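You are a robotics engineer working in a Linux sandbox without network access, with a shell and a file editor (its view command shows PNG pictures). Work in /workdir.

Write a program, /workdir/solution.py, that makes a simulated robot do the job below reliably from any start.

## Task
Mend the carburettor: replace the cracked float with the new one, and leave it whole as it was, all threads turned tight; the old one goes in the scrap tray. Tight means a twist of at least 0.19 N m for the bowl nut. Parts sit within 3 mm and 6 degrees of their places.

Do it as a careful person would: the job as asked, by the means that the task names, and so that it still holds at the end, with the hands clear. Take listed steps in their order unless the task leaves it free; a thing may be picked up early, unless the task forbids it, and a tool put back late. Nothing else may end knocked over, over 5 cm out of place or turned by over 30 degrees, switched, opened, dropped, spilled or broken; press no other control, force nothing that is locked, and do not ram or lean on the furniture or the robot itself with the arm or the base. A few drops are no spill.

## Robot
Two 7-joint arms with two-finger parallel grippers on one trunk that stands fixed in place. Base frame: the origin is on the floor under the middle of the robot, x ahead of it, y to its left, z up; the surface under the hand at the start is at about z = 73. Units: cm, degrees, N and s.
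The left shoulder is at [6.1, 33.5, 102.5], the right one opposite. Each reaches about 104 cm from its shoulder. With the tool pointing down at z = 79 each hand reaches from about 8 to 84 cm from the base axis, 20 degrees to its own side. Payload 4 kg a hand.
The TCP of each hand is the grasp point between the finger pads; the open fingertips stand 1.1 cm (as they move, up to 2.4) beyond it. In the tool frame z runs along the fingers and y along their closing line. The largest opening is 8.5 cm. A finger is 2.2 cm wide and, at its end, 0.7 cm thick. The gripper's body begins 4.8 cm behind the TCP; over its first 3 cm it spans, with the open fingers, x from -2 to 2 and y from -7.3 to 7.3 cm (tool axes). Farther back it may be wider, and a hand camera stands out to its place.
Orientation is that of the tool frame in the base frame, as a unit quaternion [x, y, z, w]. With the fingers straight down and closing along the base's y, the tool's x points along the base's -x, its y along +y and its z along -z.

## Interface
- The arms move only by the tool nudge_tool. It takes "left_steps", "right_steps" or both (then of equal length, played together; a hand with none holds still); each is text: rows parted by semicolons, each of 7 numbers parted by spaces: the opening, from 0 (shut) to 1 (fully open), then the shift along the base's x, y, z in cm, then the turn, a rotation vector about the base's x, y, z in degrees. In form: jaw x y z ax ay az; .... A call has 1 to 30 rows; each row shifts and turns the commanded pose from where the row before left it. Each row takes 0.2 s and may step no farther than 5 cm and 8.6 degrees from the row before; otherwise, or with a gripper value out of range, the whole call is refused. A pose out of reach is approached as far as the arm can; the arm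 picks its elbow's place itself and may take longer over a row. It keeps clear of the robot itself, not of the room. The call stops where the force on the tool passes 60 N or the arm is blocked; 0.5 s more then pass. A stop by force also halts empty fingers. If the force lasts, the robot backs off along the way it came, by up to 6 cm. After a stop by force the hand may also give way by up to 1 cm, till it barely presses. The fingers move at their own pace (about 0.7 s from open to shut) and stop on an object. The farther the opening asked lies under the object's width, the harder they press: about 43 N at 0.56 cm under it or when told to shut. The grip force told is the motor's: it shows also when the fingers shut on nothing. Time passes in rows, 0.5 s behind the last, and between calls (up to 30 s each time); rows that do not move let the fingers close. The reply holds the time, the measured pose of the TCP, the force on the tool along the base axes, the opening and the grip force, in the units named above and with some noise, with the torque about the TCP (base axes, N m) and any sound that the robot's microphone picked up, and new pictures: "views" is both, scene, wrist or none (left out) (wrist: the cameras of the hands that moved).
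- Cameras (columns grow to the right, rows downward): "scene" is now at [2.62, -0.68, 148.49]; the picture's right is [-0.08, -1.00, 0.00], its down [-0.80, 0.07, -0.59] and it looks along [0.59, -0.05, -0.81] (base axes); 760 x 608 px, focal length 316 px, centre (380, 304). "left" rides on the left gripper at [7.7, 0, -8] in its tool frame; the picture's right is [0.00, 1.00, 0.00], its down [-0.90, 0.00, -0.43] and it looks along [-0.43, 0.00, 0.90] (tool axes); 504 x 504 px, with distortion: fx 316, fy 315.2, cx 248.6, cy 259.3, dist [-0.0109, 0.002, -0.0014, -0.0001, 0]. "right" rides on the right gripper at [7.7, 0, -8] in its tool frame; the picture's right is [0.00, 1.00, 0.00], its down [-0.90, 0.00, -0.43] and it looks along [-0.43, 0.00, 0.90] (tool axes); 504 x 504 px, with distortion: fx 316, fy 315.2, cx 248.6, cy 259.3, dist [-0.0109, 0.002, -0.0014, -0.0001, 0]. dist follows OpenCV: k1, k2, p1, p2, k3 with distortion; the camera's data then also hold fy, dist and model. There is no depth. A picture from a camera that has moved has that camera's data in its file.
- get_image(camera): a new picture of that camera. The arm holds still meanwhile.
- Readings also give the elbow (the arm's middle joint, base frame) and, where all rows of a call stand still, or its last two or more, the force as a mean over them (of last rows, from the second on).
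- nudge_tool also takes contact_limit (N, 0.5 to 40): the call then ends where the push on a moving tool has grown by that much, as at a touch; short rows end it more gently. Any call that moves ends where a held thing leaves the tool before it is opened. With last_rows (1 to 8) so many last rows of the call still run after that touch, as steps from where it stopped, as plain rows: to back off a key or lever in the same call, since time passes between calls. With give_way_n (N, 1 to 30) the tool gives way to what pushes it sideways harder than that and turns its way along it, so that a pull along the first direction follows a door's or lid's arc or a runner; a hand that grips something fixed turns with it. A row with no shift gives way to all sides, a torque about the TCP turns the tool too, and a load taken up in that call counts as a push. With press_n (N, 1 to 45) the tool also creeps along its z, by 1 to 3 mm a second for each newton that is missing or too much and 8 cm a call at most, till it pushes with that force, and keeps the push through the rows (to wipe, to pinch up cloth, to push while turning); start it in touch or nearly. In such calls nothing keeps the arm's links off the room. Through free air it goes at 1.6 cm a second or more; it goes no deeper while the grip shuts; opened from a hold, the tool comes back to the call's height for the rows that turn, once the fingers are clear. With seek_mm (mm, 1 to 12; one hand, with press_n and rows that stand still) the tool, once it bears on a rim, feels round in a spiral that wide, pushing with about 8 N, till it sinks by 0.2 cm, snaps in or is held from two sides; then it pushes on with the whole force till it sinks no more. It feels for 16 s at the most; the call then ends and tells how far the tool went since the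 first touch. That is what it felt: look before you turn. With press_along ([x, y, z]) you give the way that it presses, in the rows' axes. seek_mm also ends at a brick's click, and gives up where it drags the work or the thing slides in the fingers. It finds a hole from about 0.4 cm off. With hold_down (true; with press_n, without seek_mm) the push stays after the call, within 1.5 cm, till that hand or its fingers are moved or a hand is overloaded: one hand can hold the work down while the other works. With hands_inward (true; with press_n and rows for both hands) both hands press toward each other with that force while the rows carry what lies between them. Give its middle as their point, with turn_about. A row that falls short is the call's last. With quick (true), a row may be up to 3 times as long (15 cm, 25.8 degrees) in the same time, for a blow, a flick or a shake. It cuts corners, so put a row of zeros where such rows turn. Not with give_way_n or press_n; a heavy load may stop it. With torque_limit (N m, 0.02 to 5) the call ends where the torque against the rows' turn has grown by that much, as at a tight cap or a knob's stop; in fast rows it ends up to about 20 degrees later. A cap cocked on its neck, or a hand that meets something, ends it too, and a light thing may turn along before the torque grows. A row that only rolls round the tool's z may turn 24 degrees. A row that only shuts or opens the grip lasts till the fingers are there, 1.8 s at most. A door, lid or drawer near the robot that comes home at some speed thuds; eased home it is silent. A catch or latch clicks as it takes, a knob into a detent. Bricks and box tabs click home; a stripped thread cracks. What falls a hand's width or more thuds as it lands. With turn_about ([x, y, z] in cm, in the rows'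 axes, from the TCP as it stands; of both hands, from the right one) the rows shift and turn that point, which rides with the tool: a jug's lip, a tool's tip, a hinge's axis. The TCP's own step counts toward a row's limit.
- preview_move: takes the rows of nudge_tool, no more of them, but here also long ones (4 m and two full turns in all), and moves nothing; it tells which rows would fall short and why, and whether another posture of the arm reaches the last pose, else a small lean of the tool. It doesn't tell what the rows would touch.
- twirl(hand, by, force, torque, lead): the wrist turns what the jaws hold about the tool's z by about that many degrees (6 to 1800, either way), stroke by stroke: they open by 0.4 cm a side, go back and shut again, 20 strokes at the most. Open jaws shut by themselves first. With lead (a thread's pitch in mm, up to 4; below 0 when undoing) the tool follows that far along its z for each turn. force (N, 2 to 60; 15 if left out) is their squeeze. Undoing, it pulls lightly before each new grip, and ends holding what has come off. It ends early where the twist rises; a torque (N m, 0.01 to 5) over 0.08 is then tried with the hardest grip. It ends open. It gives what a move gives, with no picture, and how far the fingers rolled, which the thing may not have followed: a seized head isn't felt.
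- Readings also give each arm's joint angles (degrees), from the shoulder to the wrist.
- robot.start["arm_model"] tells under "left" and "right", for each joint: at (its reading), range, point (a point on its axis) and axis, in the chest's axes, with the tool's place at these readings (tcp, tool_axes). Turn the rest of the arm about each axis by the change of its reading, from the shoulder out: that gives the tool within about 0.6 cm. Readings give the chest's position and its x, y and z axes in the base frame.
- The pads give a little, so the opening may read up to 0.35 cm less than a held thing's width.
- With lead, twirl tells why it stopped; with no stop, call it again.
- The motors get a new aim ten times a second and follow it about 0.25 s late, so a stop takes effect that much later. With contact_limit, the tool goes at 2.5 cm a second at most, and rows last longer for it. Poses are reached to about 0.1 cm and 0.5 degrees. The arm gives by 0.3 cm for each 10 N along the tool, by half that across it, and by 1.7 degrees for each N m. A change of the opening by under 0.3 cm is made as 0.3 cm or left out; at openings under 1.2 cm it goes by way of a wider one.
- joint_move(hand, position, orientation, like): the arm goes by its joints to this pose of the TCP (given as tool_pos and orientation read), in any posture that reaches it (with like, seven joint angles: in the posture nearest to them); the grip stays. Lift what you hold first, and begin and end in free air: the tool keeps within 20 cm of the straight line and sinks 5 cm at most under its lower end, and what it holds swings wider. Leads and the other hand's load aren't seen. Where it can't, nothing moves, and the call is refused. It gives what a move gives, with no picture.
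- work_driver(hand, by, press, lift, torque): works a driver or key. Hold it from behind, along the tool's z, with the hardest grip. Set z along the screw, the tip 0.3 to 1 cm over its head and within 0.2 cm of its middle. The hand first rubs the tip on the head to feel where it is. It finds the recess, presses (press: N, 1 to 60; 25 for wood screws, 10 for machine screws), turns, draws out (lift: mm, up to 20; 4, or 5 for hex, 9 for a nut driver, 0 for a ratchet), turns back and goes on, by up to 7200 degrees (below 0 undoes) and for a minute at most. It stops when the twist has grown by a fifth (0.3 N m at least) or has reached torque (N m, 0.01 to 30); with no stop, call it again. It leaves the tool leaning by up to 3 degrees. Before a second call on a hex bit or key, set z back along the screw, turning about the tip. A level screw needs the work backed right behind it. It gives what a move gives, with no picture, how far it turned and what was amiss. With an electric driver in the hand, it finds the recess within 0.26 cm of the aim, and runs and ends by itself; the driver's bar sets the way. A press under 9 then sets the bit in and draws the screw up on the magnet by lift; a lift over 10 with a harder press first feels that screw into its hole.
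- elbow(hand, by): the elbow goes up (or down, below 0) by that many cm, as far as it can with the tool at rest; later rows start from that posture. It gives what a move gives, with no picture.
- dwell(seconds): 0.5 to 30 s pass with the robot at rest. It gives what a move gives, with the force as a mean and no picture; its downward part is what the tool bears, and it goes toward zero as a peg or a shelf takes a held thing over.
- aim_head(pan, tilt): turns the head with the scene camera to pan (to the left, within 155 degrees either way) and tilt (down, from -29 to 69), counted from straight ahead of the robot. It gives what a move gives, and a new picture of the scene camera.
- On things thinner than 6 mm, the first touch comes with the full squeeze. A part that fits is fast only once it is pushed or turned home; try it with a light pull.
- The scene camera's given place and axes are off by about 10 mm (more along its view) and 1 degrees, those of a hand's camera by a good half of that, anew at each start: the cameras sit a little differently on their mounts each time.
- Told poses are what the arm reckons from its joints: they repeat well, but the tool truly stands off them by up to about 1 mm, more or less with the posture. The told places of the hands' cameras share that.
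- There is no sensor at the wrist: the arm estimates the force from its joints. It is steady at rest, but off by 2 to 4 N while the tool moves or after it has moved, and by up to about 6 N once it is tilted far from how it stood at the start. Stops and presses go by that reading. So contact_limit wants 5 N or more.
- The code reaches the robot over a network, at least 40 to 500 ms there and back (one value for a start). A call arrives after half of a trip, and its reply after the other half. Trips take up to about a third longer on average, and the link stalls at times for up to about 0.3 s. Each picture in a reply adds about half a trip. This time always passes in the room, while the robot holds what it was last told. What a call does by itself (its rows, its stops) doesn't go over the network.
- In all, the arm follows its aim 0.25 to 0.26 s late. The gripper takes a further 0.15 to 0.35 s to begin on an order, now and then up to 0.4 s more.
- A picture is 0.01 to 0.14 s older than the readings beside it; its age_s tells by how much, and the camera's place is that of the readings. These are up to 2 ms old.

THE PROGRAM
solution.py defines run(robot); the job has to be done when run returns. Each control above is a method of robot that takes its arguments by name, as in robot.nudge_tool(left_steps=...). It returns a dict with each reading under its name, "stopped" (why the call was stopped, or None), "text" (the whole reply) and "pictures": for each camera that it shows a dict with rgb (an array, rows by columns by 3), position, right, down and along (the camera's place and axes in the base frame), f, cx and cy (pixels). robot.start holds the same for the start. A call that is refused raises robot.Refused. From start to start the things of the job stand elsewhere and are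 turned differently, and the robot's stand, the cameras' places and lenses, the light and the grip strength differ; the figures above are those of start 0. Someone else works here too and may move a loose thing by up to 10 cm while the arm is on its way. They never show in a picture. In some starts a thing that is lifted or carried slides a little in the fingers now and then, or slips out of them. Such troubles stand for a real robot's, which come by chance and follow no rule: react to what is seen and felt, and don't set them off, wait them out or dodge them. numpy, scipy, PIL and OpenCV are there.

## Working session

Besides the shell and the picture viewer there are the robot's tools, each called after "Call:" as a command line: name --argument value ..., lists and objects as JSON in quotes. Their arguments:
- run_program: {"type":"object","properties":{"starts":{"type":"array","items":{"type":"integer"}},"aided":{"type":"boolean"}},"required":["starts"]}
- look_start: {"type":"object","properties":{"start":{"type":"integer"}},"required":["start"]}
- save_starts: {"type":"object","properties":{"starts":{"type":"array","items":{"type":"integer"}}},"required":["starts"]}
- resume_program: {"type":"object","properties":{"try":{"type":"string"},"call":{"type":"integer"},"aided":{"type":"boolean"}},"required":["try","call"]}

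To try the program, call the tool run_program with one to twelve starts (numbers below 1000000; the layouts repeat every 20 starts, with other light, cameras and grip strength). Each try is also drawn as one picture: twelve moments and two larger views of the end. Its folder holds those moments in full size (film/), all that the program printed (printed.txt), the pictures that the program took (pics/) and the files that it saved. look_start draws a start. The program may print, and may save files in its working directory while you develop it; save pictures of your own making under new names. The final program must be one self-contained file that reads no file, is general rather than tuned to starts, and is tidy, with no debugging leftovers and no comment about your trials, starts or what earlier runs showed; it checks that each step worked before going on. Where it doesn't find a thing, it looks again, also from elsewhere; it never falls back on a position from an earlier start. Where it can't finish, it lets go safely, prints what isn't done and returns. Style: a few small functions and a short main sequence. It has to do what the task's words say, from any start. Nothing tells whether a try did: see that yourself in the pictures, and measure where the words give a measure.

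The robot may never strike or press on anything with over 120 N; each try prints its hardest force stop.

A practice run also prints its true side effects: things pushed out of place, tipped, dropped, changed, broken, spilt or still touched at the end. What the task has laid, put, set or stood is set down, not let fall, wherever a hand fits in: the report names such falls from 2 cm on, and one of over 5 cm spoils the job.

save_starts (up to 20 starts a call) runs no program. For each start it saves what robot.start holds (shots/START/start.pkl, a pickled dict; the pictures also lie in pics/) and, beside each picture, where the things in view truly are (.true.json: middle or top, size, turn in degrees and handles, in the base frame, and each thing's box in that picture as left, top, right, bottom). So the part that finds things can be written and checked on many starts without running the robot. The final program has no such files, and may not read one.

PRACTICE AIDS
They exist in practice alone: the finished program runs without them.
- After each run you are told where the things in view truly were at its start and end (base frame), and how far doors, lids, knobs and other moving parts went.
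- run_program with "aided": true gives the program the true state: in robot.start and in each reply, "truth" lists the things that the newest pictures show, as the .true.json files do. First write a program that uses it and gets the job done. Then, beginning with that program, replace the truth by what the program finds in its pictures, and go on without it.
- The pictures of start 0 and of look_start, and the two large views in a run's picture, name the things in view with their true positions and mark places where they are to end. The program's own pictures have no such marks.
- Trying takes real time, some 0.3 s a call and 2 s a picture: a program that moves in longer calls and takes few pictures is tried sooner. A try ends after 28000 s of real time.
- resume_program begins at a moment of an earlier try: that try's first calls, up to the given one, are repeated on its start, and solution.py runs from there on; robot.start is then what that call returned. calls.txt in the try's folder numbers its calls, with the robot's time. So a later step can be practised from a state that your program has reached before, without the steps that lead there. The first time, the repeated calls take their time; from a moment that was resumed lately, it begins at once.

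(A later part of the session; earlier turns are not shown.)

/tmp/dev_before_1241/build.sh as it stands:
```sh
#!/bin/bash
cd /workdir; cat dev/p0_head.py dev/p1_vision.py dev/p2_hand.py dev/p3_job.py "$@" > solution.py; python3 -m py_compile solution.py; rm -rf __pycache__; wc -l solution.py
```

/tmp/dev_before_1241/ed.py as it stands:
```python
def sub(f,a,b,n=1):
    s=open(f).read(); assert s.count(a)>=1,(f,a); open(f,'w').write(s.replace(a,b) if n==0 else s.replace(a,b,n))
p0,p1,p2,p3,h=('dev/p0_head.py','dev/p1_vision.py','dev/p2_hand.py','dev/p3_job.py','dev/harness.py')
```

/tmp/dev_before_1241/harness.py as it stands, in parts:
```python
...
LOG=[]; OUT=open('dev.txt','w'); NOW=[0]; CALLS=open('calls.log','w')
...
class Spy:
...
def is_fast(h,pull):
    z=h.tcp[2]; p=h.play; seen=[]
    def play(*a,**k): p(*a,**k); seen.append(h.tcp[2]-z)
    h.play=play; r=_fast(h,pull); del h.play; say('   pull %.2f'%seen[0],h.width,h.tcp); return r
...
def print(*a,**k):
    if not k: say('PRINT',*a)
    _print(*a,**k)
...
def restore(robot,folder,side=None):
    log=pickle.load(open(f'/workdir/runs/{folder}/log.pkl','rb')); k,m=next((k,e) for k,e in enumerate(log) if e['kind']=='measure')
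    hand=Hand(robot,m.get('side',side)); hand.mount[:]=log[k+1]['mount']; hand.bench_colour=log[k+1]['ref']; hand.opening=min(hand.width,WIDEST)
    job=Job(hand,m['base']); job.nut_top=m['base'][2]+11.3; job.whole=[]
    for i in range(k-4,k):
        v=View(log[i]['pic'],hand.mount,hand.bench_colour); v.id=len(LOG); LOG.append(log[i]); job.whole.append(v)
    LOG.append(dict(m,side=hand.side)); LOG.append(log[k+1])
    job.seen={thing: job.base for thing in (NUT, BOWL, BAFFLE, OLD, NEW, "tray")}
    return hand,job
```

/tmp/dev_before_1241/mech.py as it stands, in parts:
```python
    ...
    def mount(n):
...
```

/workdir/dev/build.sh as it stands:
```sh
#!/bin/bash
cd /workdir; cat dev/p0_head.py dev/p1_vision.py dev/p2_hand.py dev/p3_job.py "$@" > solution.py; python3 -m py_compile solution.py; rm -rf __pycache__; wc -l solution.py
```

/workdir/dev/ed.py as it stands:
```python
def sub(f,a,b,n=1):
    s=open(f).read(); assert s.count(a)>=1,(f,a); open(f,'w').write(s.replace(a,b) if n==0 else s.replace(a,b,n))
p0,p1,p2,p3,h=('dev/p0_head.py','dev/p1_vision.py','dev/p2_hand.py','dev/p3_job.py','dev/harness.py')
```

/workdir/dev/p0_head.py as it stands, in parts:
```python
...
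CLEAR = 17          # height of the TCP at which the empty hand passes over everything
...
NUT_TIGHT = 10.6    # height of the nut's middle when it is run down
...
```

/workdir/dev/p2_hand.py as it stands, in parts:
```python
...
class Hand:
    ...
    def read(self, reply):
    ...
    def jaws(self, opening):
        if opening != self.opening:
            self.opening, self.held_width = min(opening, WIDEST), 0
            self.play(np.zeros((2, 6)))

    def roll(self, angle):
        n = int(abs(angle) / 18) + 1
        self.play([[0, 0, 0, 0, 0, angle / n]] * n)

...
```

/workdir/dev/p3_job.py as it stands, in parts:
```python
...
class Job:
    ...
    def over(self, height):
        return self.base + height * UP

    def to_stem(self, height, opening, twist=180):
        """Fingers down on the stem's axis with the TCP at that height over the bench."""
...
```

```bash
cd /workdir; for d in runs/034_* runs/033_* runs/028_*; do echo -n "${d:5}: "; grep -F " 250.]" $d/calls.log | sed -E 's/.* w ([0-9.]+) .*T \[[^,]*, [^,]*, ([^]]*)\].*/\2/' | head -13 | tr '\n' ' '; echo; done; cat > /tmp/n.py <<'E'
import pickle,cv2,numpy as np
log=pickle.load(open('runs/034_start18/log.pkl','rb'))
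V=[e for e in log if e['kind']=='view']
k=[i for i,e in enumerate(log) if e['kind']=='hover' and e['name']=='bowl nut']
ims=[log[log[i]['ids'][0]]['pic']['rgb'][230:430,150:350] for i in k[:3]]
cv2.imwrite('/tmp/m.png',cv2.resize(np.hstack(ims),None,fx=2,fy=2,interpolation=cv2.INTER_CUBIC)[...,::-1])
E
python3 /tmp/n.py
```

```text
034_start0: -0.22 -0.04 0.02 -0.01 -0.05 -0.05 -0.09 -0.11 -0.04 -0.11 
034_start1: 0.03 -0.07 -0.18 0.0 0.02 -0.05 0.05 0.04 -0.11 0.02 
034_start13: 0.02 0.09 0.12 0.07 0.03 0.06 0.02 0.02 -0.05 0.08 
034_start14: -0.35 -0.41 -0.48 -0.43 -0.3 -0.27 -0.23 -0.14 -0.39 -0.15 -0.04 -0.06 -0.06 
034_start15: 0.01 0.07 0.05 -0.09 -0.13 -0.04 -0.12 0.0 -0.21 -0.03 
034_start16: 0.05 0.06 0.08 0.01 0.09 -0.08 -0.08 -0.03 0.03 0.05 
034_start17: -0.04 -0.01 -0.02 -0.07 -0.02 -0.03 0.02 0.08 -0.07 -0.05 
034_start18: -0.06 0.16 0.13 0.05 0.12 0.06 0.0 -0.01 -0.02 0.13 
034_start19: -0.01 0.04 -0.03 0.14 0.05 0.2 0.16 0.12 0.21 0.25 
034_start2: 0.02 -0.01 -0.11 0.01 -0.06 0.04 0.04 -0.1 0.05 -0.03 
034_start3: -0.07 -0.09 -0.14 -0.17 -0.11 -0.22 -0.13 0.04 0.15 -0.03 
034_start8: -0.53 -0.2 -0.09 -0.18 -0.06 0.15 -0.18 -0.2 -0.12 -0.04 -0.11 0.09 
033_start10: 0.15 0.08 0.17 0.12 0.16 0.19 0.08 0.07 0.21 0.19 
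033_start11: -0.05 0.02 0.02 0.14 -0.03 0.08 0.14 0.12 0.04 0.1 
033_start12: -0.03 0.05 -0.03 0.03 0.07 0.07 0.0 0.06 -0.05 -0.02 
033_start9: -0.17 -0.31 -0.24 0.01 -0.22 -0.25 -0.08 -0.27 -0.05 0.0 
028_start3: 0.01 -0.12 -0.06 -0.15 0.11 -0.09 -0.11 -0.3 -0.16 -0.04 
028_start4: -0.08 -0.14 -0.12 -0.1 -0.24 -0.09 -0.08 -0.05 -0.01 -0.11 
028_start5: -0.04 -0.08 -0.15 -0.01 -0.05 -0.07 0.05 0.01 -0.07 -0.09 -0.05 -0.16 
028_start6: -0.01 0.03 0.03 0.04 0.03 -0.03 0.01 -0.02 0.01 -0.06 0.0 
028_start7: 0.01 -0.08 -0.14 -0.08 -0.05 -0.07 -0.05 -0.01 -0.02 -0.06 
```

View /tmp/m.png

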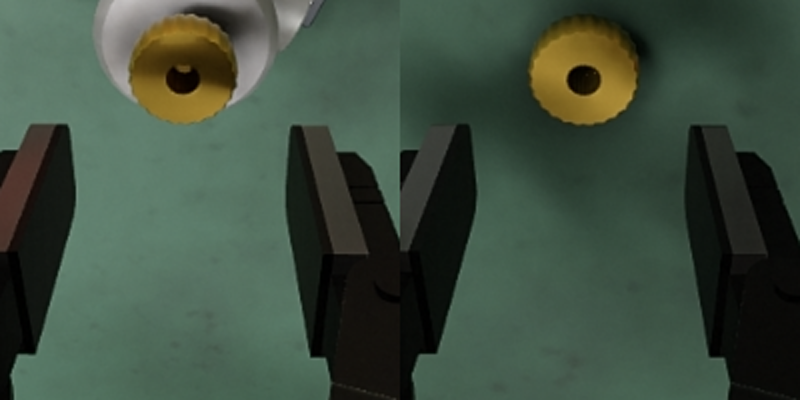

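```bash
cd /workdir; sed -n 16,21p runs/034_start14/calls.log | cut -c1-200; cat > dev/x.py <<'E'
def turned(hand):
    r=hand.robot.get_image(camera=hand.side); t=next((t for t in r['truth'] if t['name']=='bowl nut'),None)
    return t and {k:t[k] for k in t if k in('turn','turned','yaw','centre','turn_deg')} or r['truth'][:1]
def main(robot):
    hand,job=restore(robot,'034_start14'); s=hand.side
    job.to_stem(NUT_TIGHT+6,4,40); print(turned(hand))
    job.to_stem(NUT_TIGHT+1.9,4,40); hand.jaws(0); r=robot.rep; print('grip',r[s+'_gripper_force'],r[s+'_gripper_width'])
    for i in range(6):
        hand.play([[0,0,0,0,0,2]]*4+[[0]*6]*3); r=robot.rep; print('%.1f'%hand.yaw,r[s+'_ft_torque'],r[s+'_ft_force'],r[s+'_gripper_force'],hand.width)
    hand.jaws(4); r=robot.rep; print('open %.1f'%hand.yaw,r[s+'_ft_torque']); job.to_stem(NUT_TIGHT+6,4,40); print(turned(hand))
    job.to_stem(NUT_TIGHT+1.9,4,165)
    r=robot.twirl(hand=s,by=-180,force=60,torque=1); hand.read(r); print(r['text'][:700])
    job.to_stem(NUT_TIGHT+6,4,40); print(turned(hand))
E
dev/build.sh dev/harness.py dev/x.py
```

```text
27 64 nudge 30 j0.00 [ 0.    0.   -2.96 -0.02  0.01  0.  ] {'contact_limit': 6} -> [59.15  5.13 86.98] yaw 152 z [ 0. -0.] w 0.0 F [0.0, 0.1, 0.6] T [0.04, 0.08, 0.27] q7 3.8 
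28 66 nudge 30 j0.00 [ 0.    0.   -2.96  0.    0.    0.  ] {'contact_limit': 6} -> [59.1   5.15 86.7 ] yaw 152 z [ 0. -0.] w 0.0 F [-0.8, 1.1, 1.4] T [-0.12, -0.15, 0.17] q7 3.8 stopped in row 7 (left
29 67 nudge 1 j0.00 [0. 0. 2. 0. 0. 0.] {} -> [59.13  5.16 88.68] yaw 152 z [ 0. -0.] w 0.0 F [0.7, 0.7, 0.2] T [0.01, -0.08, 0.01] q7 3.6 
30 77 nudge 2 j4.00 [0. 0. 0. 0. 0. 0.] {} -> [59.11  5.14 88.67] yaw 152 z [ 0. -0.] w 4.02 F [0.7, 0.7, 0.3] T [0.02, -0.07, 0.03] q7 3.6 
31 82 nudge 19 j4.00 [   0.06   -0.     -3.17    0.06    0.   -140.11] {} -> [59.16  5.13 85.46] yaw 12 z [ 0. -0.] w 4.02 F [-1.1, 0.9, 2.0] T [0.11, -0.29, 0.09] q7 125.7 
32 83 nudge 2 j0.00 [0. 0. 0. 0. 0. 0.] {} -> [59.19  5.02 85.45] yaw 12 z [ 0.   -0.01] w 2.69 F [1.5, -2.1, 1.3] T [0.0, -0.14, -0.05] q7 125.5 
853 solution.py
```

Call:
resume_program --try "034_start14" --call 31 --aided true

```text
start 14: the program crashed; ended at 82 s after 0 calls; force stops 0; side effects: none; picture: runs/035_start14/film.png
truly, at the start (base frame, cm): new float middle [54.8, -6.3, 74.0], turned 131.0 degrees; float bowl middle [59.2, 5.0, 80.7], turned -90.0 degrees; bowl nut middle [59.2, 5.0, 83.6], turned -90.0 degrees; scrap tray top [71.2, 17.0, 73.4], turned -90.0 degrees; variator boss middle [56.7, -16.0, 74.9], turned -90.0 degrees; flange nut middle [57.9, 31.0, 74.8], turned -90.0 degrees; stem seal middle [57.9, 35.5, 74.8], turned -90.0 degrees; outer valve spring middle [63.6, 35.0, 75.9], turned -90.0 degrees; spring seat middle [57.9, 40.3, 75.2], turned -90.0 degrees; plate slide middle [62.2, -15.8, 73.8], turned -90.0 degrees; inner valve spring middle [63.6, 40.3, 75.9], turned -90.0 degrees; plate slide middle [66.7, -15.8, 73.8], turned -90.0 degrees;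 rocker carrier middle [69.5, 33.2, 75.1], turned -90.0 degrees; spring retainer middle [69.7, 40.7, 74.8], turned -90.0 degrees; plate slide middle [71.2, -15.8, 73.8], turned -90.0 degrees; lapped cylinder head middle [64.0, 51.6, 80.6], turned -90.0 degrees
truly, at the end (base frame, cm): new float middle [54.8, -6.3, 74.0], turned 131.0 degrees; float bowl middle [59.2, 5.0, 80.7], turned -90.0 degrees; bowl nut middle [59.2, 5.0, 83.6], turned -90.0 degrees; scrap tray top [71.2, 17.0, 73.4], turned -90.0 degrees; scrap tray middle [71.2, 17.0, 74.2], turned -90.0 degrees; variator boss middle [56.7, -16.0, 74.9], turned -90.0 degrees; plate slide middle [71.2, -15.8, 73.8], turned -90.0 degrees; flange nut middle [57.9, 31.0, 74.8], turned -90.0 degrees; rocker carrier middle [69.5, 33.2, 75.1], turned -90.0 degrees; leaflet middle [91.4, 6.3, 86.3], turned -90.0 degrees; outer valve spring middle [63.6, 35.0, 75.9], turned -90.0 degrees; stem seal middle [57.9, 35.5, 74.8], turned -90.0 degrees; spring seat middle [57.9, 40.3, 75.2], turned -90.0 degrees; inner valve spring middle [63.6, 40.3, 75.9], turned -90.0 degrees; spring retainer middle [69.7, 40.7, 74.8], turned -90.0 degrees; roller weight middle [56.7, -44.5, 74.7], turned -90.0 degrees
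Traceback (most recent call last):
  File "solution.py", line 829, in run
    try: (main if 'main' in globals() else _run)(Spy(robot))
         ~~~~~~~~~~~~~~~~~~~~~~~~~~~~~~~~~~~~~~~^^^^^^^^^^^^
  File "solution.py", line 845, in main
    hand,job=restore(robot,'034_start14'); s=hand.side
             ~~~~~~~^^^^^^^^^^^^^^^^^^^^^
  File "solution.py", line 834, in restore
    hand=Hand(robot,m.get('side',side)); hand.mount[:]=log[k+1]['mount']; hand.bench_colour=log[k+1]['ref']; hand.opening=min(hand.width,WIDEST)
                                                       ~~~^^^^^
IndexError: list index out of range
```

```bash
cd /workdir; python3 - <<'E'
exec(open('dev/ed.py').read())
sub(h,"hand.mount[:]=log[k+1]['mount']; hand.bench_colour=log[k+1]['ref']","hand.mount[:]=m['mount']; hand.bench_colour=log[k-1]['ref']")
sub(h,"LOG.append(dict(m,side=hand.side)); LOG.append(log[k+1])","LOG.append(dict(m,side=hand.side))")
E
dev/build.sh dev/harness.py dev/x.py
```

```text
853 solution.py
```

Call:
resume_program --try "034_start14" --call 31 --aided true

```text
start 14: the program ran to its end; ended at 128 s after 19 calls; force stops 0; side effects: none; picture: runs/036_start14/film.png
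truly, at the start (base frame, cm): new float middle [54.8, -6.3, 74.0], turned 131.0 degrees; float bowl middle [59.2, 5.0, 80.7], turned -90.0 degrees; bowl nut middle [59.2, 5.0, 83.6], turned -90.0 degrees; scrap tray top [71.2, 17.0, 73.4], turned -90.0 degrees; variator boss middle [56.7, -16.0, 74.9], turned -90.0 degrees; flange nut middle [57.9, 31.0, 74.8], turned -90.0 degrees; stem seal middle [57.9, 35.5, 74.8], turned -90.0 degrees; outer valve spring middle [63.6, 35.0, 75.9], turned -90.0 degrees; spring seat middle [57.9, 40.3, 75.2], turned -90.0 degrees; plate slide middle [62.2, -15.8, 73.8], turned -90.0 degrees; inner valve spring middle [63.6, 40.3, 75.9], turned -90.0 degrees; plate slide middle [66.7, -15.8, 73.8], turned -90.0 degrees; rocker carrier middle [69.5, 33.2, 75.1], turned -90.0 degrees; spring retainer middle [69.7, 40.7, 74.8], turned -90.0 degrees; plate slide middle [71.2, -15.8, 73.8], turned -90.0 degrees; lapped cylinder head middle [64.0, 51.6, 80.6], turned -90.0 degrees
truly, at the end (base frame, cm): new float middle [54.8, -6.3, 74.0], turned 131.0 degrees; float bowl middle [59.2, 5.0, 80.7], turned -90.0 degrees; bowl nut middle [59.2, 5.0, 83.7], turned 135.0 degrees; scrap tray top [71.2, 17.0, 73.4], turned -90.0 degrees; scrap tray middle [71.2, 17.0, 74.2], turned -90.0 degrees; variator boss middle [56.7, -16.0, 74.9], turned -90.0 degrees; plate slide middle [66.7, -15.8, 73.8], turned -90.0 degrees; plate slide middle [71.2, -15.8, 73.8], turned -90.0 degrees; flange nut middle [57.9, 31.0, 74.8], turned -90.0 degrees; leaflet middle [91.4, 6.3, 86.3], turned -90.0 degrees; outer valve spring middle [63.6, 35.0, 75.9], turned -90.0 degrees; rocker carrier middle [69.5, 33.2, 75.1], turned -90.0 degrees; inner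 valve spring middle [63.6, 40.3, 75.9], turned -90.0 degrees; spring seat middle [57.9, 40.3, 75.2], turned -90.0 degrees; spring retainer middle [69.7, 40.7, 74.8], turned -90.0 degrees; roller weight middle [56.7, -44.5, 74.7], turned -90.0 degrees
{'centre': [59.2, 5.0, 83.6], 'yaw': -90.0}
grip 43.9 2.69
19.7 [-0.34, -0.14, -0.1] [0.2, -2.8, 1.1] 44.1 2.69
27.8 [-0.25, -0.34, 0.08] [-1.8, -4.0, -0.3] 43.7 2.65
35.5 [0.08, -0.19, 0.02] [1.4, -4.7, 1.1] 44.2 2.65
43.8 [-0.29, -0.05, 0.04] [1.9, -3.4, 1.3] 44.2 2.65
51.8 [-0.33, -0.29, -0.03] [0.4, -2.9, 1.4] 43.9 2.65
59.5 [-0.18, 0.06, -0.02] [1.5, -2.8, 0.6] 43.3 2.65
open 60.0 [0.13, -0.04, 0.02]
{'centre': [59.2, 5.0, 83.6], 'yaw': -45.0}
t: 117.9
left_tool_pos: [59.26, 4.96, 85.46]
left_orientation: [0.366, 0.931, 0.0, -0.001]
left_ft_force: [0.3, 1.4, 0.1]
left_mean force: [0.17, 1.56, 0.06]
left_ft_torque: [-0.05, 0.11, -0.06]
left_gripper_width: 4.13
left_gripper_force: 0.0
left_joint angles: [44.6, 52.6, 36.8, 67.3, -30.6, 69.5, -145.5]
left_elbow: [30.4, 9.81, 127.8]
right_tool_pos: [31.99, -45.04, 108.01]
right_orientation: [0.53, 0.848, 0.001, -0.001]
right_ft_force: [0.1, 1.0, -1.4]
right_mean force: [0.17, 0.89, -1.47]
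right_ft_torque: [-0.18, 0.07, 0.18]
right_gripper_width: 8.5
right_gripper_force: 0.0
right_joint angles: [-36.5, -2.8, -10.6, 102.9, -0.6, 80.0, 142.1]
right_elbow: [3.9, -32.09, 144.52]
chest posit
{'centre': [59.2, 5.0, 83.7], 'yaw': 135.0}
```

```bash
cd /workdir; cat > dev/x.py <<'E'
def turned(job,what):
    hand=job.hand; hand.jaws(4); job.to_stem(NUT_TIGHT+6,4,100)
    r=hand.robot.get_image(camera=hand.side); t=next((t for t in r['truth'] if t['name']=='bowl nut'),None)
    print(what,t['centre'][2],t['yaw']); job.to_stem(NUT_TIGHT+1.9,4,100); hand.jaws(0)
def main(robot):
    hand,job=restore(robot,'034_start14'); s=hand.side; hand.opening=0
    hand.play([[0,0,0,0,0,2]]*10); turned(job,'same grip, +20 slow')
    for rate in (1,2,4,8,18):
        hand.play([[0,0,0,0,0,-2]]*30); turned(job,'tighten -60 slow')
        hand.play([[0,0,0,0,0,rate]]*(24//rate+1)); turned(job,'undo %d by %d'%(rate*(24//rate+1),rate))
    hand.jaws(4)
E
dev/build.sh dev/harness.py dev/x.py
```

```text
851 solution.py
```

Call:
resume_program --try "034_start14" --call 32 --aided true

```text
start 14: the program ran to its end; ended at 211 s after 67 calls; force stops 0; side effects: none; picture: runs/037_start14/film.png
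truly, at the start (base frame, cm): new float middle [54.8, -6.3, 74.0], turned 131.0 degrees; float bowl middle [59.2, 5.0, 80.7], turned -90.0 degrees; bowl nut middle [59.2, 5.0, 83.6], turned -90.0 degrees; scrap tray top [71.2, 17.0, 73.4], turned -90.0 degrees; variator boss middle [56.7, -16.0, 74.9], turned -90.0 degrees; flange nut middle [57.9, 31.0, 74.8], turned -90.0 degrees; stem seal middle [57.9, 35.5, 74.8], turned -90.0 degrees; outer valve spring middle [63.6, 35.0, 75.9], turned -90.0 degrees; spring seat middle [57.9, 40.3, 75.2], turned -90.0 degrees; plate slide middle [62.2, -15.8, 73.8], turned -90.0 degrees; inner valve spring middle [63.6, 40.3, 75.9], turned -90.0 degrees; plate slide middle [66.7, -15.8, 73.8], turned -90.0 degrees; rocker carrier middle [69.5, 33.2, 75.1], turned -90.0 degrees; spring retainer middle [69.7, 40.7, 74.8], turned -90.0 degrees; plate slide middle [71.2, -15.8, 73.8], turned -90.0 degrees; lapped cylinder head middle [64.0, 51.6, 80.6], turned -90.0 degrees
truly, at the end (base frame, cm): new float middle [54.8, -6.3, 74.0], turned 131.0 degrees; float bowl middle [59.2, 5.0, 80.7], turned -90.0 degrees; bowl nut middle [59.2, 5.0, 83.6], turned -89.0 degrees; scrap tray top [71.2, 17.0, 73.4], turned -90.0 degrees; scrap tray middle [71.2, 17.0, 74.2], turned -90.0 degrees; variator boss middle [56.7, -16.0, 74.9], turned -90.0 degrees; flange nut middle [57.9, 31.0, 74.8], turned -90.0 degrees; leaflet middle [91.4, 6.3, 86.3], turned -90.0 degrees; rocker carrier middle [69.5, 33.2, 75.1], turned -90.0 degrees; outer valve spring middle [63.6, 35.0, 75.9], turned -90.0 degrees; spring seat middle [57.9, 40.3, 75.2], turned -90.0 degrees; inner valve spring middle [63.6, 40.3, 75.9], turned -90.0 degrees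; spring retainer middle [69.7, 40.7, 74.8], turned -90.0 degrees; roller weight middle [56.7, -44.5, 74.7], turned -90.0 degrees; roller weight middle [56.7, -49.0, 74.7], turned -90.0 degrees; roller weight middle [56.7, -40.0, 74.7], turned -90.0 degrees
same grip, +20 slow 83.6 -73.0
tighten -60 slow 83.6 -100.0
undo 25 by 1 83.6 -99.0
tighten -60 slow 83.6 -100.0
undo 26 by 2 83.6 -100.0
tighten -60 slow 83.6 -101.0
undo 28 by 4 83.6 -99.0
tighten -60 slow 83.6 -101.0
undo 32 by 8 83.6 -94.0
tighten -60 slow 83.6 -101.0
undo 36 by 18 83.6 -89.0
```

```bash
cd /workdir; cat > dev/x.py <<'E'
def nut(hand):
    r=hand.robot.get_image(camera=hand.side); t=next((t for t in r['truth'] if t['name']=='bowl nut'),None)
    return t and (t['centre'][2],t['yaw'])
def main(robot):
    hand,job=restore(robot,'034_start14'); s=hand.side; hand.opening=0
    for i in range(7):
        a=nut(hand); hand.roll(250); T=robot.rep[s+'_ft_torque'][2]; b=nut(hand); hand.is_fast(.35); hand.jaws(4); c=nut(hand); hand.roll(-250); d=nut(hand)
        print(i,a,b,c,d,T)
        job.to_stem(NUT_TIGHT+1.9,4,40); hand.jaws(0)
    hand.jaws(4)
E
dev/build.sh dev/harness.py dev/x.py
```

```text
850 solution.py
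```

Call:
resume_program --try "034_start14" --call 32 --aided true

```text
start 14: the program ran to its end; ended at 199 s after 78 calls; force stops 0; side effects: none; picture: runs/038_start14/film.png
truly, at the start (base frame, cm): new float middle [54.8, -6.3, 74.0], turned 131.0 degrees; float bowl middle [59.2, 5.0, 80.7], turned -90.0 degrees; bowl nut middle [59.2, 5.0, 83.6], turned -90.0 degrees; scrap tray top [71.2, 17.0, 73.4], turned -90.0 degrees; variator boss middle [56.7, -16.0, 74.9], turned -90.0 degrees; flange nut middle [57.9, 31.0, 74.8], turned -90.0 degrees; stem seal middle [57.9, 35.5, 74.8], turned -90.0 degrees; outer valve spring middle [63.6, 35.0, 75.9], turned -90.0 degrees; spring seat middle [57.9, 40.3, 75.2], turned -90.0 degrees; plate slide middle [62.2, -15.8, 73.8], turned -90.0 degrees; inner valve spring middle [63.6, 40.3, 75.9], turned -90.0 degrees; plate slide middle [66.7, -15.8, 73.8], turned -90.0 degrees; rocker carrier middle [69.5, 33.2, 75.1], turned -90.0 degrees; spring retainer middle [69.7, 40.7, 74.8], turned -90.0 degrees; plate slide middle [71.2, -15.8, 73.8], turned -90.0 degrees; lapped cylinder head middle [64.0, 51.6, 80.6], turned -90.0 degrees
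truly, at the end (base frame, cm): new float middle [54.8, -6.3, 74.0], turned 131.0 degrees; float bowl middle [59.2, 5.0, 80.7], turned -90.0 degrees; bowl nut middle [59.2, 5.0, 83.6], turned -113.0 degrees; scrap tray top [71.2, 17.0, 73.4], turned -90.0 degrees; scrap tray middle [71.2, 17.0, 74.2], turned -90.0 degrees; variator boss middle [56.7, -16.0, 74.9], turned -90.0 degrees; flange nut middle [57.9, 31.0, 74.8], turned -90.0 degrees; rocker carrier middle [69.5, 33.2, 75.1], turned -90.0 degrees; outer valve spring middle [63.6, 35.0, 75.9], turned -90.0 degrees; leaflet middle [91.4, 6.3, 86.3], turned -90.0 degrees; spring seat middle [57.9, 40.3, 75.2], turned -90.0 degrees; inner valve spring middle [63.6, 40.3, 75.9], turned -90.0 degrees; spring retainer middle [69.7, 40.7, 74.8], turned -90.0 degrees; roller weight middle [56.7, -44.5, 74.7], turned -90.0 degrees; roller weight middle [56.7, -49.0, 74.7], turned -90.0 degrees; roller weight middle [56.7, -40.0, 74.7], turned -90.0 degrees
0 (83.6, -90.0) (83.6, -118.0) (83.6, -117.0) (83.6, -117.0) -0.55
1 (83.6, -117.0) (83.6, -117.0) (83.6, -116.0) (83.6, -116.0) -0.4
2 (83.6, -117.0) (83.6, -116.0) (83.6, -116.0) (83.6, -116.0) -0.42
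3 (83.6, -116.0) (83.6, -115.0) (83.6, -115.0) (83.6, -115.0) -0.23
4 (83.6, -115.0) (83.6, -114.0) (83.6, -114.0) (83.6, -114.0) -0.37
5 (83.6, -114.0) (83.6, -113.0) (83.6, -113.0) (83.6, -113.0) -0.24
6 (83.6, -113.0) (83.6, -113.0) (83.6, -113.0) (83.6, -113.0) -0.2
```

```bash
cd /workdir; cat > dev/x.py <<'E'
def nut(hand):
    r=hand.robot.get_image(camera=hand.side); t=next((t for t in r['truth'] if t['name']=='bowl nut'),None)
    return t and (t['centre'][2],t['yaw'])
def main(robot):
    hand,job=restore(robot,'034_start14'); s=hand.side; hand.opening=0
    for i in range(7):
        hand.play([[0,0,0,0,0,250/14]]*2); r=robot.rep
        print('%.0f'%hand.yaw,nut(hand),r[s+'_ft_torque'][2],hand.width,hand.tcp,r[s+'_joint angles'],r['t'])
    hand.jaws(4)
E
dev/build.sh dev/harness.py dev/x.py; for d in runs/034_start8 runs/028_start5; do grep -F " 250.]" $d/calls.log | head -3 | cut -c1-200; done
```

```text
849 solution.py
29 84 nudge 14 j0.00 [  0.   0.   0.   0.   0. 250.] {} -> [54.1   4.72 85.51] yaw -101 z [0. 0.] w 2.68 F [-0.8, 0.3, 1.4] T [-0.1, 0.02, -0.53] q7 -74.2 
36 99 nudge 14 j0.00 [  0.   0.   0.   0.   0. 250.] {} -> [54.24  5.47 85.33] yaw -100 z [0.01 0.01] w 2.64 F [-5.7, 12.4, -0.4] T [0.27, -0.04, -0.2] q7 -76.6 
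43 115 nudge 14 j0.00 [  0.   0.   0.   0.   0. 250.] {} -> [54.15  4.95 85.5 ] yaw -100 z [ 0. -0.] w 2.76 F [-5.1, 2.1, -0.3] T [0.41, -0.04, -0.09] q7 -76.6 
33 91 nudge 14 j0.00 [  0.   0.   0.   0.   0. 250.] {} -> [59.18  4.91 85.54] yaw -98 z [-0.   -0.01] w 2.66 F [-5.4, 1.5, 1.7] T [-0.24, 0.04, -0.04] q7 -78.0 
40 107 nudge 14 j0.00 [  0.   0.   0.   0.   0. 250.] {} -> [59.19  4.81 85.53] yaw -98 z [ 0. -0.] w 2.77 F [-6.8, -1.0, -0.2] T [0.22, -0.07, -0.08] q7 -82.6 
47 123 nudge 14 j0.00 [  0.   0.   0.   0.   0. 250.] {} -> [59.19  4.94 85.44] yaw -98 z [-0.   -0.01] w 2.74 F [-5.0, 2.7, 0.9] T [0.06, 0.11, -0.15] q7 -79.3 
```

Call:
resume_program --try "034_start14" --call 32 --aided true

```text
start 14: the program ran to its end; ended at 96 s after 15 calls; force stops 0; side effects: none; picture: runs/039_start14/film.png
truly, at the start (base frame, cm): new float middle [54.8, -6.3, 74.0], turned 131.0 degrees; float bowl middle [59.2, 5.0, 80.7], turned -90.0 degrees; bowl nut middle [59.2, 5.0, 83.6], turned -90.0 degrees; scrap tray top [71.2, 17.0, 73.4], turned -90.0 degrees; variator boss middle [56.7, -16.0, 74.9], turned -90.0 degrees; flange nut middle [57.9, 31.0, 74.8], turned -90.0 degrees; stem seal middle [57.9, 35.5, 74.8], turned -90.0 degrees; outer valve spring middle [63.6, 35.0, 75.9], turned -90.0 degrees; spring seat middle [57.9, 40.3, 75.2], turned -90.0 degrees; plate slide middle [62.2, -15.8, 73.8], turned -90.0 degrees; inner valve spring middle [63.6, 40.3, 75.9], turned -90.0 degrees; plate slide middle [66.7, -15.8, 73.8], turned -90.0 degrees; rocker carrier middle [69.5, 33.2, 75.1], turned -90.0 degrees; spring retainer middle [69.7, 40.7, 74.8], turned -90.0 degrees; plate slide middle [71.2, -15.8, 73.8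], turned -90.0 degrees; lapped cylinder head middle [64.0, 51.6, 80.6], turned -90.0 degrees
truly, at the end (base frame, cm): new float middle [54.8, -6.3, 74.0], turned 131.0 degrees; float bowl middle [59.2, 5.0, 80.7], turned -90.0 degrees; bowl nut middle [59.2, 5.0, 83.7], turned 157.0 degrees; scrap tray top [71.2, 17.0, 73.4], turned -90.0 degrees; scrap tray middle [71.2, 17.0, 74.2], turned -90.0 degrees; variator boss middle [56.7, -16.0, 74.9], turned -90.0 degrees; flange nut middle [57.9, 31.0, 74.8], turned -90.0 degrees; rocker carrier middle [69.5, 33.2, 75.1], turned -90.0 degrees; outer valve spring middle [63.6, 35.0, 75.9], turned -90.0 degrees; leaflet middle [91.4, 6.3, 86.3], turned -90.0 degrees; spring seat middle [57.9, 40.3, 75.2], turned -90.0 degrees; inner valve spring middle [63.6, 40.3, 75.9], turned -90.0 degrees; spring retainer middle [69.7, 40.7, 74.8], turned -90.0 degrees; roller weight middle [56.7, -44.5, 74.7], turned -90.0 degrees; roller weight middle [56.7, -49.0, 74.7], turned -90.0 degrees; roller weight middle [56.7, -40.0, 74.7], turned -90.0 degrees
47 (83.6, -57.0) 0.12 2.69 [59.15  4.99 85.43] [27.8, 48.9, 0.7, 67.0, -0.9, 63.9, 105.7] 84.5
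83 (83.6, -21.0) -0.03 2.69 [59.17  4.99 85.44] [41.1, 50.6, 28.7, 67.9, -24.3, 66.8, 84.8] 86.0
119 (83.6, 14.0) 0.18 2.69 [59.18  5.   85.45] [51.8, 57.3, 55.4, 68.8, -46.3, 75.2, 62.1] 87.5
154 (83.6, 50.0) 0.03 2.69 [59.2   5.   85.46] [54.9, 61.8, 66.4, 68.5, -55.1, 80.9, 30.4] 89.1
190 (83.6, 86.0) 0.0 2.69 [59.21  5.02 85.47] [56.5, 65.3, 74.0, 68.5, -61.3, 85.3, -2.9] 90.8
226 (83.7, 122.0) -0.04 2.69 [59.22  5.03 85.51] [57.2, 67.7, 78.9, 68.4, -65.4, 88.5, -37.4] 92.4
262 (83.7, 157.0) 0.01 2.69 [59.2   5.04 85.52] [57.8, 70.8, 85.0, 68.6, -70.6, 92.5, -71.4] 94.1
```

```bash
cd /workdir; cat > dev/x.py <<'E'
def main(robot):
    hand,job=restore(robot,'034_start14'); s=hand.side; hand.opening=0
    print(robot.start[s+'_joint angles'],robot.start[s+'_elbow'])
    rows=[[0,0,0,0,0,250/14]]*14
    print(robot.r.preview_move(left_steps='; '.join('0 0 0 0 0 0 17.857' for _ in rows))['text'][:600])
    hand.play(rows); r=robot.rep; print(r[s+'_joint angles'],r[s+'_elbow'],r['t']); print(r['text'][-300:])
E
dev/build.sh dev/harness.py dev/x.py
```

```text
846 solution.py
```

Call:
resume_program --try "034_start14" --call 32 --aided true

```text
start 14: the program ran to its end; ended at 88 s after 2 calls; force stops 0; side effects: carb nut is still touched; picture: runs/040_start14/film.png
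truly, at the start (base frame, cm): new float middle [54.8, -6.3, 74.0], turned 131.0 degrees; float bowl middle [59.2, 5.0, 80.7], turned -90.0 degrees; bowl nut middle [59.2, 5.0, 83.6], turned -90.0 degrees; scrap tray top [71.2, 17.0, 73.4], turned -90.0 degrees; variator boss middle [56.7, -16.0, 74.9], turned -90.0 degrees; flange nut middle [57.9, 31.0, 74.8], turned -90.0 degrees; stem seal middle [57.9, 35.5, 74.8], turned -90.0 degrees; outer valve spring middle [63.6, 35.0, 75.9], turned -90.0 degrees; spring seat middle [57.9, 40.3, 75.2], turned -90.0 degrees; plate slide middle [62.2, -15.8, 73.8], turned -90.0 degrees; inner valve spring middle [63.6, 40.3, 75.9], turned -90.0 degrees; plate slide middle [66.7, -15.8, 73.8], turned -90.0 degrees; rocker carrier middle [69.5, 33.2, 75.1], turned -90.0 degrees; spring retainer middle [69.7, 40.7, 74.8], turned -90.0 degrees; plate slide middle [71.2, -15.8, 73.8], turned -90.0 degrees; lapped cylinder head middle [64.0, 51.6, 80.6], turned -90.0 degrees
truly, at the end (base frame, cm): new float middle [54.8, -6.3, 74.0], turned 131.0 degrees; float bowl middle [59.2, 5.0, 80.7], turned -90.0 degrees; bowl nut middle [59.2, 5.0, 83.7], turned 157.0 degrees; scrap tray top [71.2, 17.0, 73.4], turned -90.0 degrees; scrap tray middle [71.2, 17.0, 74.2], turned -90.0 degrees; variator boss middle [56.7, -16.0, 74.9], turned -90.0 degrees; flange nut middle [57.9, 31.0, 74.8], turned -90.0 degrees; leaflet middle [91.4, 6.3, 86.3], turned -90.0 degrees; roller weight middle [56.7, -44.5, 74.7], turned -90.0 degrees; roller weight middle [56.7, -49.0, 74.7], turned -90.0 degrees; roller weight middle [56.7, -40.0, 74.7], turned -90.0 degrees; roller holder middle [59.2, -44.5, 73.5], turned -90.0 degrees; roller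 weight middle [61.7, -44.5, 74.7], turned -90.0 degrees; roller weight middle [61.7, -49.0, 74.7], turned -90.0 degrees; roller weight middle [61.7, -40.0, 74.7], turned -90.0 degrees
[14.7, 52.0, -27.8, 66.6, 23.6, 66.2, 125.5] [38.1, 25.21, 128.59]
every row is in reach
[52.0, 57.8, 56.6, 68.7, -47.3, 76.0, -80.2] [28.7, 5.18, 124.4] 88.0
ght_joint angles: [-36.5, -2.8, -10.6, 102.9, -0.6, 80.0, 142.1]
right_elbow: [3.9, -32.2, 144.51]
left joints allow a turn about the tool's z of: [310.0, -100.0]
chest position: [-0.01, -0.01, 102.48]
chest axes: [[1.0, 0.0, 0.0], [0.0, 1.0, 0.0001], [0.0, -0.0001, 1.0]]
head pan, tilt: [3.2, 50.8]
```

```bash
cd /workdir; ls runs/040_start14/film; head -3 runs/038_start14/calls.log | cut -c1-220; cat runs/040_start14/calls.log | cut -c1-220; cat > dev/x.py <<'E'
def main(robot):
    hand,job=restore(robot,'034_start14'); s=hand.side; hand.opening=0
    robot.get_image(camera=s)
    hand.roll(250); r=robot.rep; print(r[s+'_joint angles'],r[s+'_elbow'],r['t'])
E
dev/build.sh dev/harness.py dev/x.py
```

```text
00_77s.png
01_77s.png
02_77s.png
03_83s.png
04_83s.png
05_83s.png
06_83s.png
07_83s.png
08_83s.png
09_88s.png
10_88s.png
11_88s.png
2 88 nudge 14 j0.00 [  0.   0.   0.   0.   0. 250.] {} -> [59.25  5.25 85.54] yaw -99 z [0. 0.] w 2.69 F [0.9, 2.2, 2.1] T [-0.12, -0.09, -0.55] q7 -80.2 
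4 90 nudge 3 j0.00 [0.   0.   0.35 0.   0.   0.  ] {} -> [59.25  5.24 85.54] yaw -99 z [0.   0.01] w 2.69 F [3.0, 2.3, -2.8] T [-0.07, -0.52, -0.24] q7 -80.5 
5 91 nudge 1 j0.00 [ 0.    0.   -0.35  0.    0.    0.  ] {} -> [59.25  5.24 85.54] yaw -99 z [0. 0.] w 2.69 F [1.9, 3.0, 3.6] T [-0.08, -0.06, -0.32] q7 -80.5 
1 88 nudge 14 j0.00 [  0.   0.   0.   0.   0. 250.] {} -> [59.21  5.05 85.52] yaw -98 z [ 0.   -0.01] w 2.69 F [0.8, -1.0, 2.4] T [-0.37, 0.11, -0.13] q7 -80.2 
844 solution.py
```

Call:
resume_program --try "034_start14" --call 32 --aided true

```text
start 14: the program ran to its end; ended at 88 s after 2 calls; force stops 0; side effects: carb nut is still touched; picture: runs/041_start14/film.png
truly, at the start (base frame, cm): new float middle [54.8, -6.3, 74.0], turned 131.0 degrees; float bowl middle [59.2, 5.0, 80.7], turned -90.0 degrees; bowl nut middle [59.2, 5.0, 83.6], turned -90.0 degrees; scrap tray top [71.2, 17.0, 73.4], turned -90.0 degrees; variator boss middle [56.7, -16.0, 74.9], turned -90.0 degrees; flange nut middle [57.9, 31.0, 74.8], turned -90.0 degrees; stem seal middle [57.9, 35.5, 74.8], turned -90.0 degrees; outer valve spring middle [63.6, 35.0, 75.9], turned -90.0 degrees; spring seat middle [57.9, 40.3, 75.2], turned -90.0 degrees; plate slide middle [62.2, -15.8, 73.8], turned -90.0 degrees; inner valve spring middle [63.6, 40.3, 75.9], turned -90.0 degrees; plate slide middle [66.7, -15.8, 73.8], turned -90.0 degrees; rocker carrier middle [69.5, 33.2, 75.1], turned -90.0 degrees; spring retainer middle [69.7, 40.7, 74.8], turned -90.0 degrees; plate slide middle [71.2, -15.8, 73.8], turned -90.0 degrees; lapped cylinder head middle [64.0, 51.6, 80.6], turned -90.0 degrees
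truly, at the end (base frame, cm): new float middle [54.8, -6.3, 74.0], turned 131.0 degrees; float bowl middle [59.2, 5.0, 80.7], turned -90.0 degrees; bowl nut middle [59.2, 5.0, 83.7], turned 157.0 degrees; scrap tray top [71.2, 17.0, 73.4], turned -90.0 degrees; scrap tray middle [71.2, 17.0, 74.2], turned -90.0 degrees; variator boss middle [56.7, -16.0, 74.9], turned -90.0 degrees; leaflet middle [91.4, 6.3, 86.3], turned -90.0 degrees; rocker carrier middle [69.5, 33.2, 75.1], turned -90.0 degrees; roller weight middle [56.7, -44.5, 74.7], turned -90.0 degrees; roller weight middle [56.7, -49.0, 74.7], turned -90.0 degrees; roller weight middle [56.7, -40.0, 74.7], turned -90.0 degrees; roller holder middle [59.2, -44.5, 73.5], turned -90.0 degrees; roller weight middle [61.7, -44.5, 74.7], turned -90.0 degrees; roller weight middle [61.7, -49.0, 74.7], turned -90.0 degrees; roller weight middle [61.7, -40.0, 74.7], turned -90.0 degrees
[52.1, 57.8, 56.7, 68.7, -47.4, 76.1, -80.4] [28.72, 5.18, 124.4] 88.1
```

```bash
cd /workdir; cat > dev/x.py <<'E'
def nut(hand):
    r=hand.robot.get_image(camera=hand.side); t=next((t for t in r['truth'] if t['name']=='bowl nut'),None)
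    return t['yaw']
def main(robot):
    hand,job=restore(robot,'034_start14'); s=hand.side; hand.opening=0; q=robot.start[s+'_joint angles']; o=robot.start[s+'_orientation']
    for i in range(14):
        a=nut(hand)
        if i==0: hand.play([[0,0,0,0,0,2]]*10+[[0,0,0,0,0,230/13]]*13)
        else: hand.roll(250)
        r=robot.rep; b=nut(hand); print(i,a,b,(b-a)%360,r[s+'_ft_torque'][2],r[s+'_joint angles'][2],end=' | ')
        if abs((b-a)%360-250)>20: break
        hand.roll(-(b+90)%360-360 if False else -((b+90)%360)); hand.jaws(4); job.to_stem(CLEAR,4,40)
        hand.read(robot.joint_move(hand=s,position=[*job.over(CLEAR)],orientation=o,like=q)); job.to_stem(NUT_TIGHT+1.9,4,40); hand.jaws(0); print(robot.rep[s+'_joint angles'][2])
    hand.jaws(4)
E
dev/build.sh dev/harness.py dev/x.py
```

```text
854 solution.py
```

Call:
resume_program --try "034_start14" --call 32 --aided true

```text
start 14: the program ran to its end; ended at 147 s after 31 calls; force stops 0; side effects: none; picture: runs/042_start14/film.png
truly, at the start (base frame, cm): new float middle [54.8, -6.3, 74.0], turned 131.0 degrees; float bowl middle [59.2, 5.0, 80.7], turned -90.0 degrees; bowl nut middle [59.2, 5.0, 83.6], turned -90.0 degrees; scrap tray top [71.2, 17.0, 73.4], turned -90.0 degrees; variator boss middle [56.7, -16.0, 74.9], turned -90.0 degrees; flange nut middle [57.9, 31.0, 74.8], turned -90.0 degrees; stem seal middle [57.9, 35.5, 74.8], turned -90.0 degrees; outer valve spring middle [63.6, 35.0, 75.9], turned -90.0 degrees; spring seat middle [57.9, 40.3, 75.2], turned -90.0 degrees; plate slide middle [62.2, -15.8, 73.8], turned -90.0 degrees; inner valve spring middle [63.6, 40.3, 75.9], turned -90.0 degrees; plate slide middle [66.7, -15.8, 73.8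], turned -90.0 degrees; rocker carrier middle [69.5, 33.2, 75.1], turned -90.0 degrees; spring retainer middle [69.7, 40.7, 74.8], turned -90.0 degrees; plate slide middle [71.2, -15.8, 73.8], turned -90.0 degrees; lapped cylinder head middle [64.0, 51.6, 80.6], turned -90.0 degrees
truly, at the end (base frame, cm): new float middle [54.8, -6.3, 74.0], turned 131.0 degrees; float bowl middle [59.2, 5.0, 80.7], turned -90.0 degrees; bowl nut middle [59.2, 5.0, 83.6], turned -125.0 degrees; scrap tray middle [71.2, 17.0, 74.2], turned -90.0 degrees; variator boss middle [56.7, -16.0, 74.9], turned -90.0 degrees; leaflet middle [91.4, 6.3, 86.3], turned -90.0 degrees; spring retainer middle [69.7, 40.7, 74.8], turned -90.0 degrees; roller weight middle [56.7, -44.5, 74.7], turned -90.0 degrees; roller weight middle [56.7, -49.0, 74.7], turned -90.0 degrees; roller weight middle [56.7, -40.0, 74.7], turned -90.0 degrees; roller holder middle [59.2, -44.5, 73.5], turned -90.0 degrees; roller weight middle [61.7, -44.5, 74.7], turned -90.0 degrees; roller weight middle [61.7, -49.0, 74.7], turned -90.0 degrees; roller weight middle [61.7, -40.0, 74.7], turned -90.0 degrees
0 -90.0 157.0 247.0 0.08 61.8 | -22.8
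1 -89.0 158.0 247.0 0.05 57.1 | -23.0
2 -90.0 158.0 248.0 -0.03 57.2 | -22.8
3 -90.0 -125.0 325.0 -0.19 57.3 |
```

```bash
cd /workdir; tail -4 runs/042_start14/calls.txt; cat > dev/x.py <<'E'
def nut(hand):
    r=hand.robot.get_image(camera=hand.side); t=next((t for t in r['truth'] if t['name']=='bowl nut'),None)
    return t['yaw']
def main(robot):
    hand,job=restore(robot,'034_start14'); s=hand.side; hand.opening=4
    def grip(h=1.9,twist=40): job.to_stem(NUT_TIGHT+h,4,twist); hand.jaws(0)
    def tw(**k):
        job.to_stem(NUT_TIGHT+1.9,4,165); r=robot.twirl(hand=s,**k); hand.read(r); hand.opening=hand.width; print('   ',(r['stopped'] or '')[:200],r['text'][-200:] if 0 else '')
    T={'18x14':lambda:(grip(),hand.roll(250)),
       '2x30':lambda:(grip(),hand.play([[0,0,0,0,0,2]]*30)),
       '24x10':lambda:(grip(),hand.play([[0,0,0,0,0,23.9]]*10)),
       'deep':lambda:(grip(1.6),hand.roll(250)),
       'tip':lambda:(grip(2.4),hand.roll(250)),
       'twirl60':lambda:tw(by=-180,force=60),
       'twirl torque':lambda:tw(by=-180,force=60,torque=1,lead=-1),
       'quick':lambda:(grip(),hand.play([[0,0,0,0,0,25.5]]*9,quick=True)),
       }
    a=nut(hand)
    for k,f in T.items():
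        f(); b=nut(hand); print(k,a,b,robot.rep[s+'_gripper_force'])
        if abs(b-a)>40: break
        a=b
    hand.jaws(4)
E
dev/build.sh dev/harness.py dev/x.py
```

```text
60 140.8 s get_image
61 145.5 s nudge_tool
62 145.7 s get_image
63 147.3 s nudge_tool
863 solution.py
```

Call:
resume_program --try "042_start14" --call 63 --aided true

```text
start 14: the program ran to its end; ended at 210 s after 24 calls; force stops 0; side effects: none; picture: runs/043_start14/film.png
truly, at the start (base frame, cm): new float middle [54.8, -6.3, 74.0], turned 131.0 degrees; float bowl middle [59.2, 5.0, 80.7], turned -90.0 degrees; bowl nut middle [59.2, 5.0, 83.6], turned -90.0 degrees; scrap tray top [71.2, 17.0, 73.4], turned -90.0 degrees; variator boss middle [56.7, -16.0, 74.9], turned -90.0 degrees; flange nut middle [57.9, 31.0, 74.8], turned -90.0 degrees; stem seal middle [57.9, 35.5, 74.8], turned -90.0 degrees; outer valve spring middle [63.6, 35.0, 75.9], turned -90.0 degrees; spring seat middle [57.9, 40.3, 75.2], turned -90.0 degrees; plate slide middle [62.2, -15.8, 73.8], turned -90.0 degrees; inner valve spring middle [63.6, 40.3, 75.9], turned -90.0 degrees; plate slide middle [66.7, -15.8, 73.8], turned -90.0 degrees; rocker carrier middle [69.5, 33.2, 75.1], turned -90.0 degrees; spring retainer middle [69.7, 40.7, 74.8], turned -90.0 degrees; plate slide middle [71.2, -15.8, 73.8], turned -90.0 degrees; lapped cylinder head middle [64.0, 51.6, 80.6], turned -90.0 degrees
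truly, at the end (base frame, cm): new float middle [54.8, -6.3, 74.0], turned 131.0 degrees; float bowl middle [59.2, 5.0, 80.7], turned -90.0 degrees; bowl nut middle [59.2, 5.0, 83.7], turned 126.0 degrees; scrap tray middle [71.2, 17.0, 74.2], turned -90.0 degrees; variator boss middle [56.7, -16.0, 74.9], turned -90.0 degrees; leaflet middle [91.4, 6.3, 86.3], turned -90.0 degrees; rocker carrier middle [69.5, 33.2, 75.1], turned -90.0 degrees; outer valve spring middle [63.6, 35.0, 75.9], turned -90.0 degrees; spring seat middle [57.9, 40.3, 75.2], turned -90.0 degrees; inner valve spring middle [63.6, 40.3, 75.9], turned -90.0 degrees; spring retainer middle [69.7, 40.7, 74.8], turned -90.0 degrees; roller weight middle [56.7, -44.5, 74.7], turned -90.0 degrees; roller weight middle [56.7, -49.0, 74.7], turned -90.0 degrees; roller weight middle [56.7, -40.0, 74.7], turned -90.0 degrees; roller holder middle [59.2, -44.5, 73.5], turned -90.0 degrees; roller weight middle [61.7, -44.5, 74.7], turned -90.0 degrees
18x14 -125.0 -124.0 43.7
2x30 -124.0 -123.0 44.0
24x10 -123.0 -123.0 43.9
deep -123.0 126.0 43.6
```

```bash
cd /workdir; tail -2 runs/043_start14/calls.txt; cat > dev/x.py <<'E'
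def nut(hand):
    r=hand.robot.get_image(camera=hand.side); t=next((t for t in r['truth'] if t['name']=='bowl nut'),None)
    return t['yaw']
def main(robot):
    hand,job=restore(robot,'034_start14'); s=hand.side; hand.opening=4
    def grip(h=1.9,twist=140): job.to_stem(NUT_TIGHT+h,4,twist); hand.jaws(0)
    for h in (2.3,2.1,1.9,1.8,1.7,1.6,1.9):
        grip(h); z=hand.tcp[2]; F=robot.rep[s+'_ft_force'][2]; a=nut(hand)
        hand.play([[0,0,0,0,0,-2]]*30); b=nut(hand)
        hand.play([[0,0,0,0,0,-15]]*2); c=nut(hand)
        grip(h,60); hand.play([[0,0,0,0,0,12]]*5); d=nut(hand)
        print(h,'%.2f'%z,F,'from',a,'slow',b,'fast',c,'undo',d)
        if d<-95:
            grip(1.6,60); hand.play([[0,0,0,0,0,12]]*5); d=nut(hand); print('   deep undo',d)
        if d>-75: hand.roll(-85-d)
    hand.jaws(4)
E
dev/build.sh dev/harness.py dev/x.py
```

```text
86 207.5 s get_image
87 209.8 s nudge_tool
856 solution.py
```

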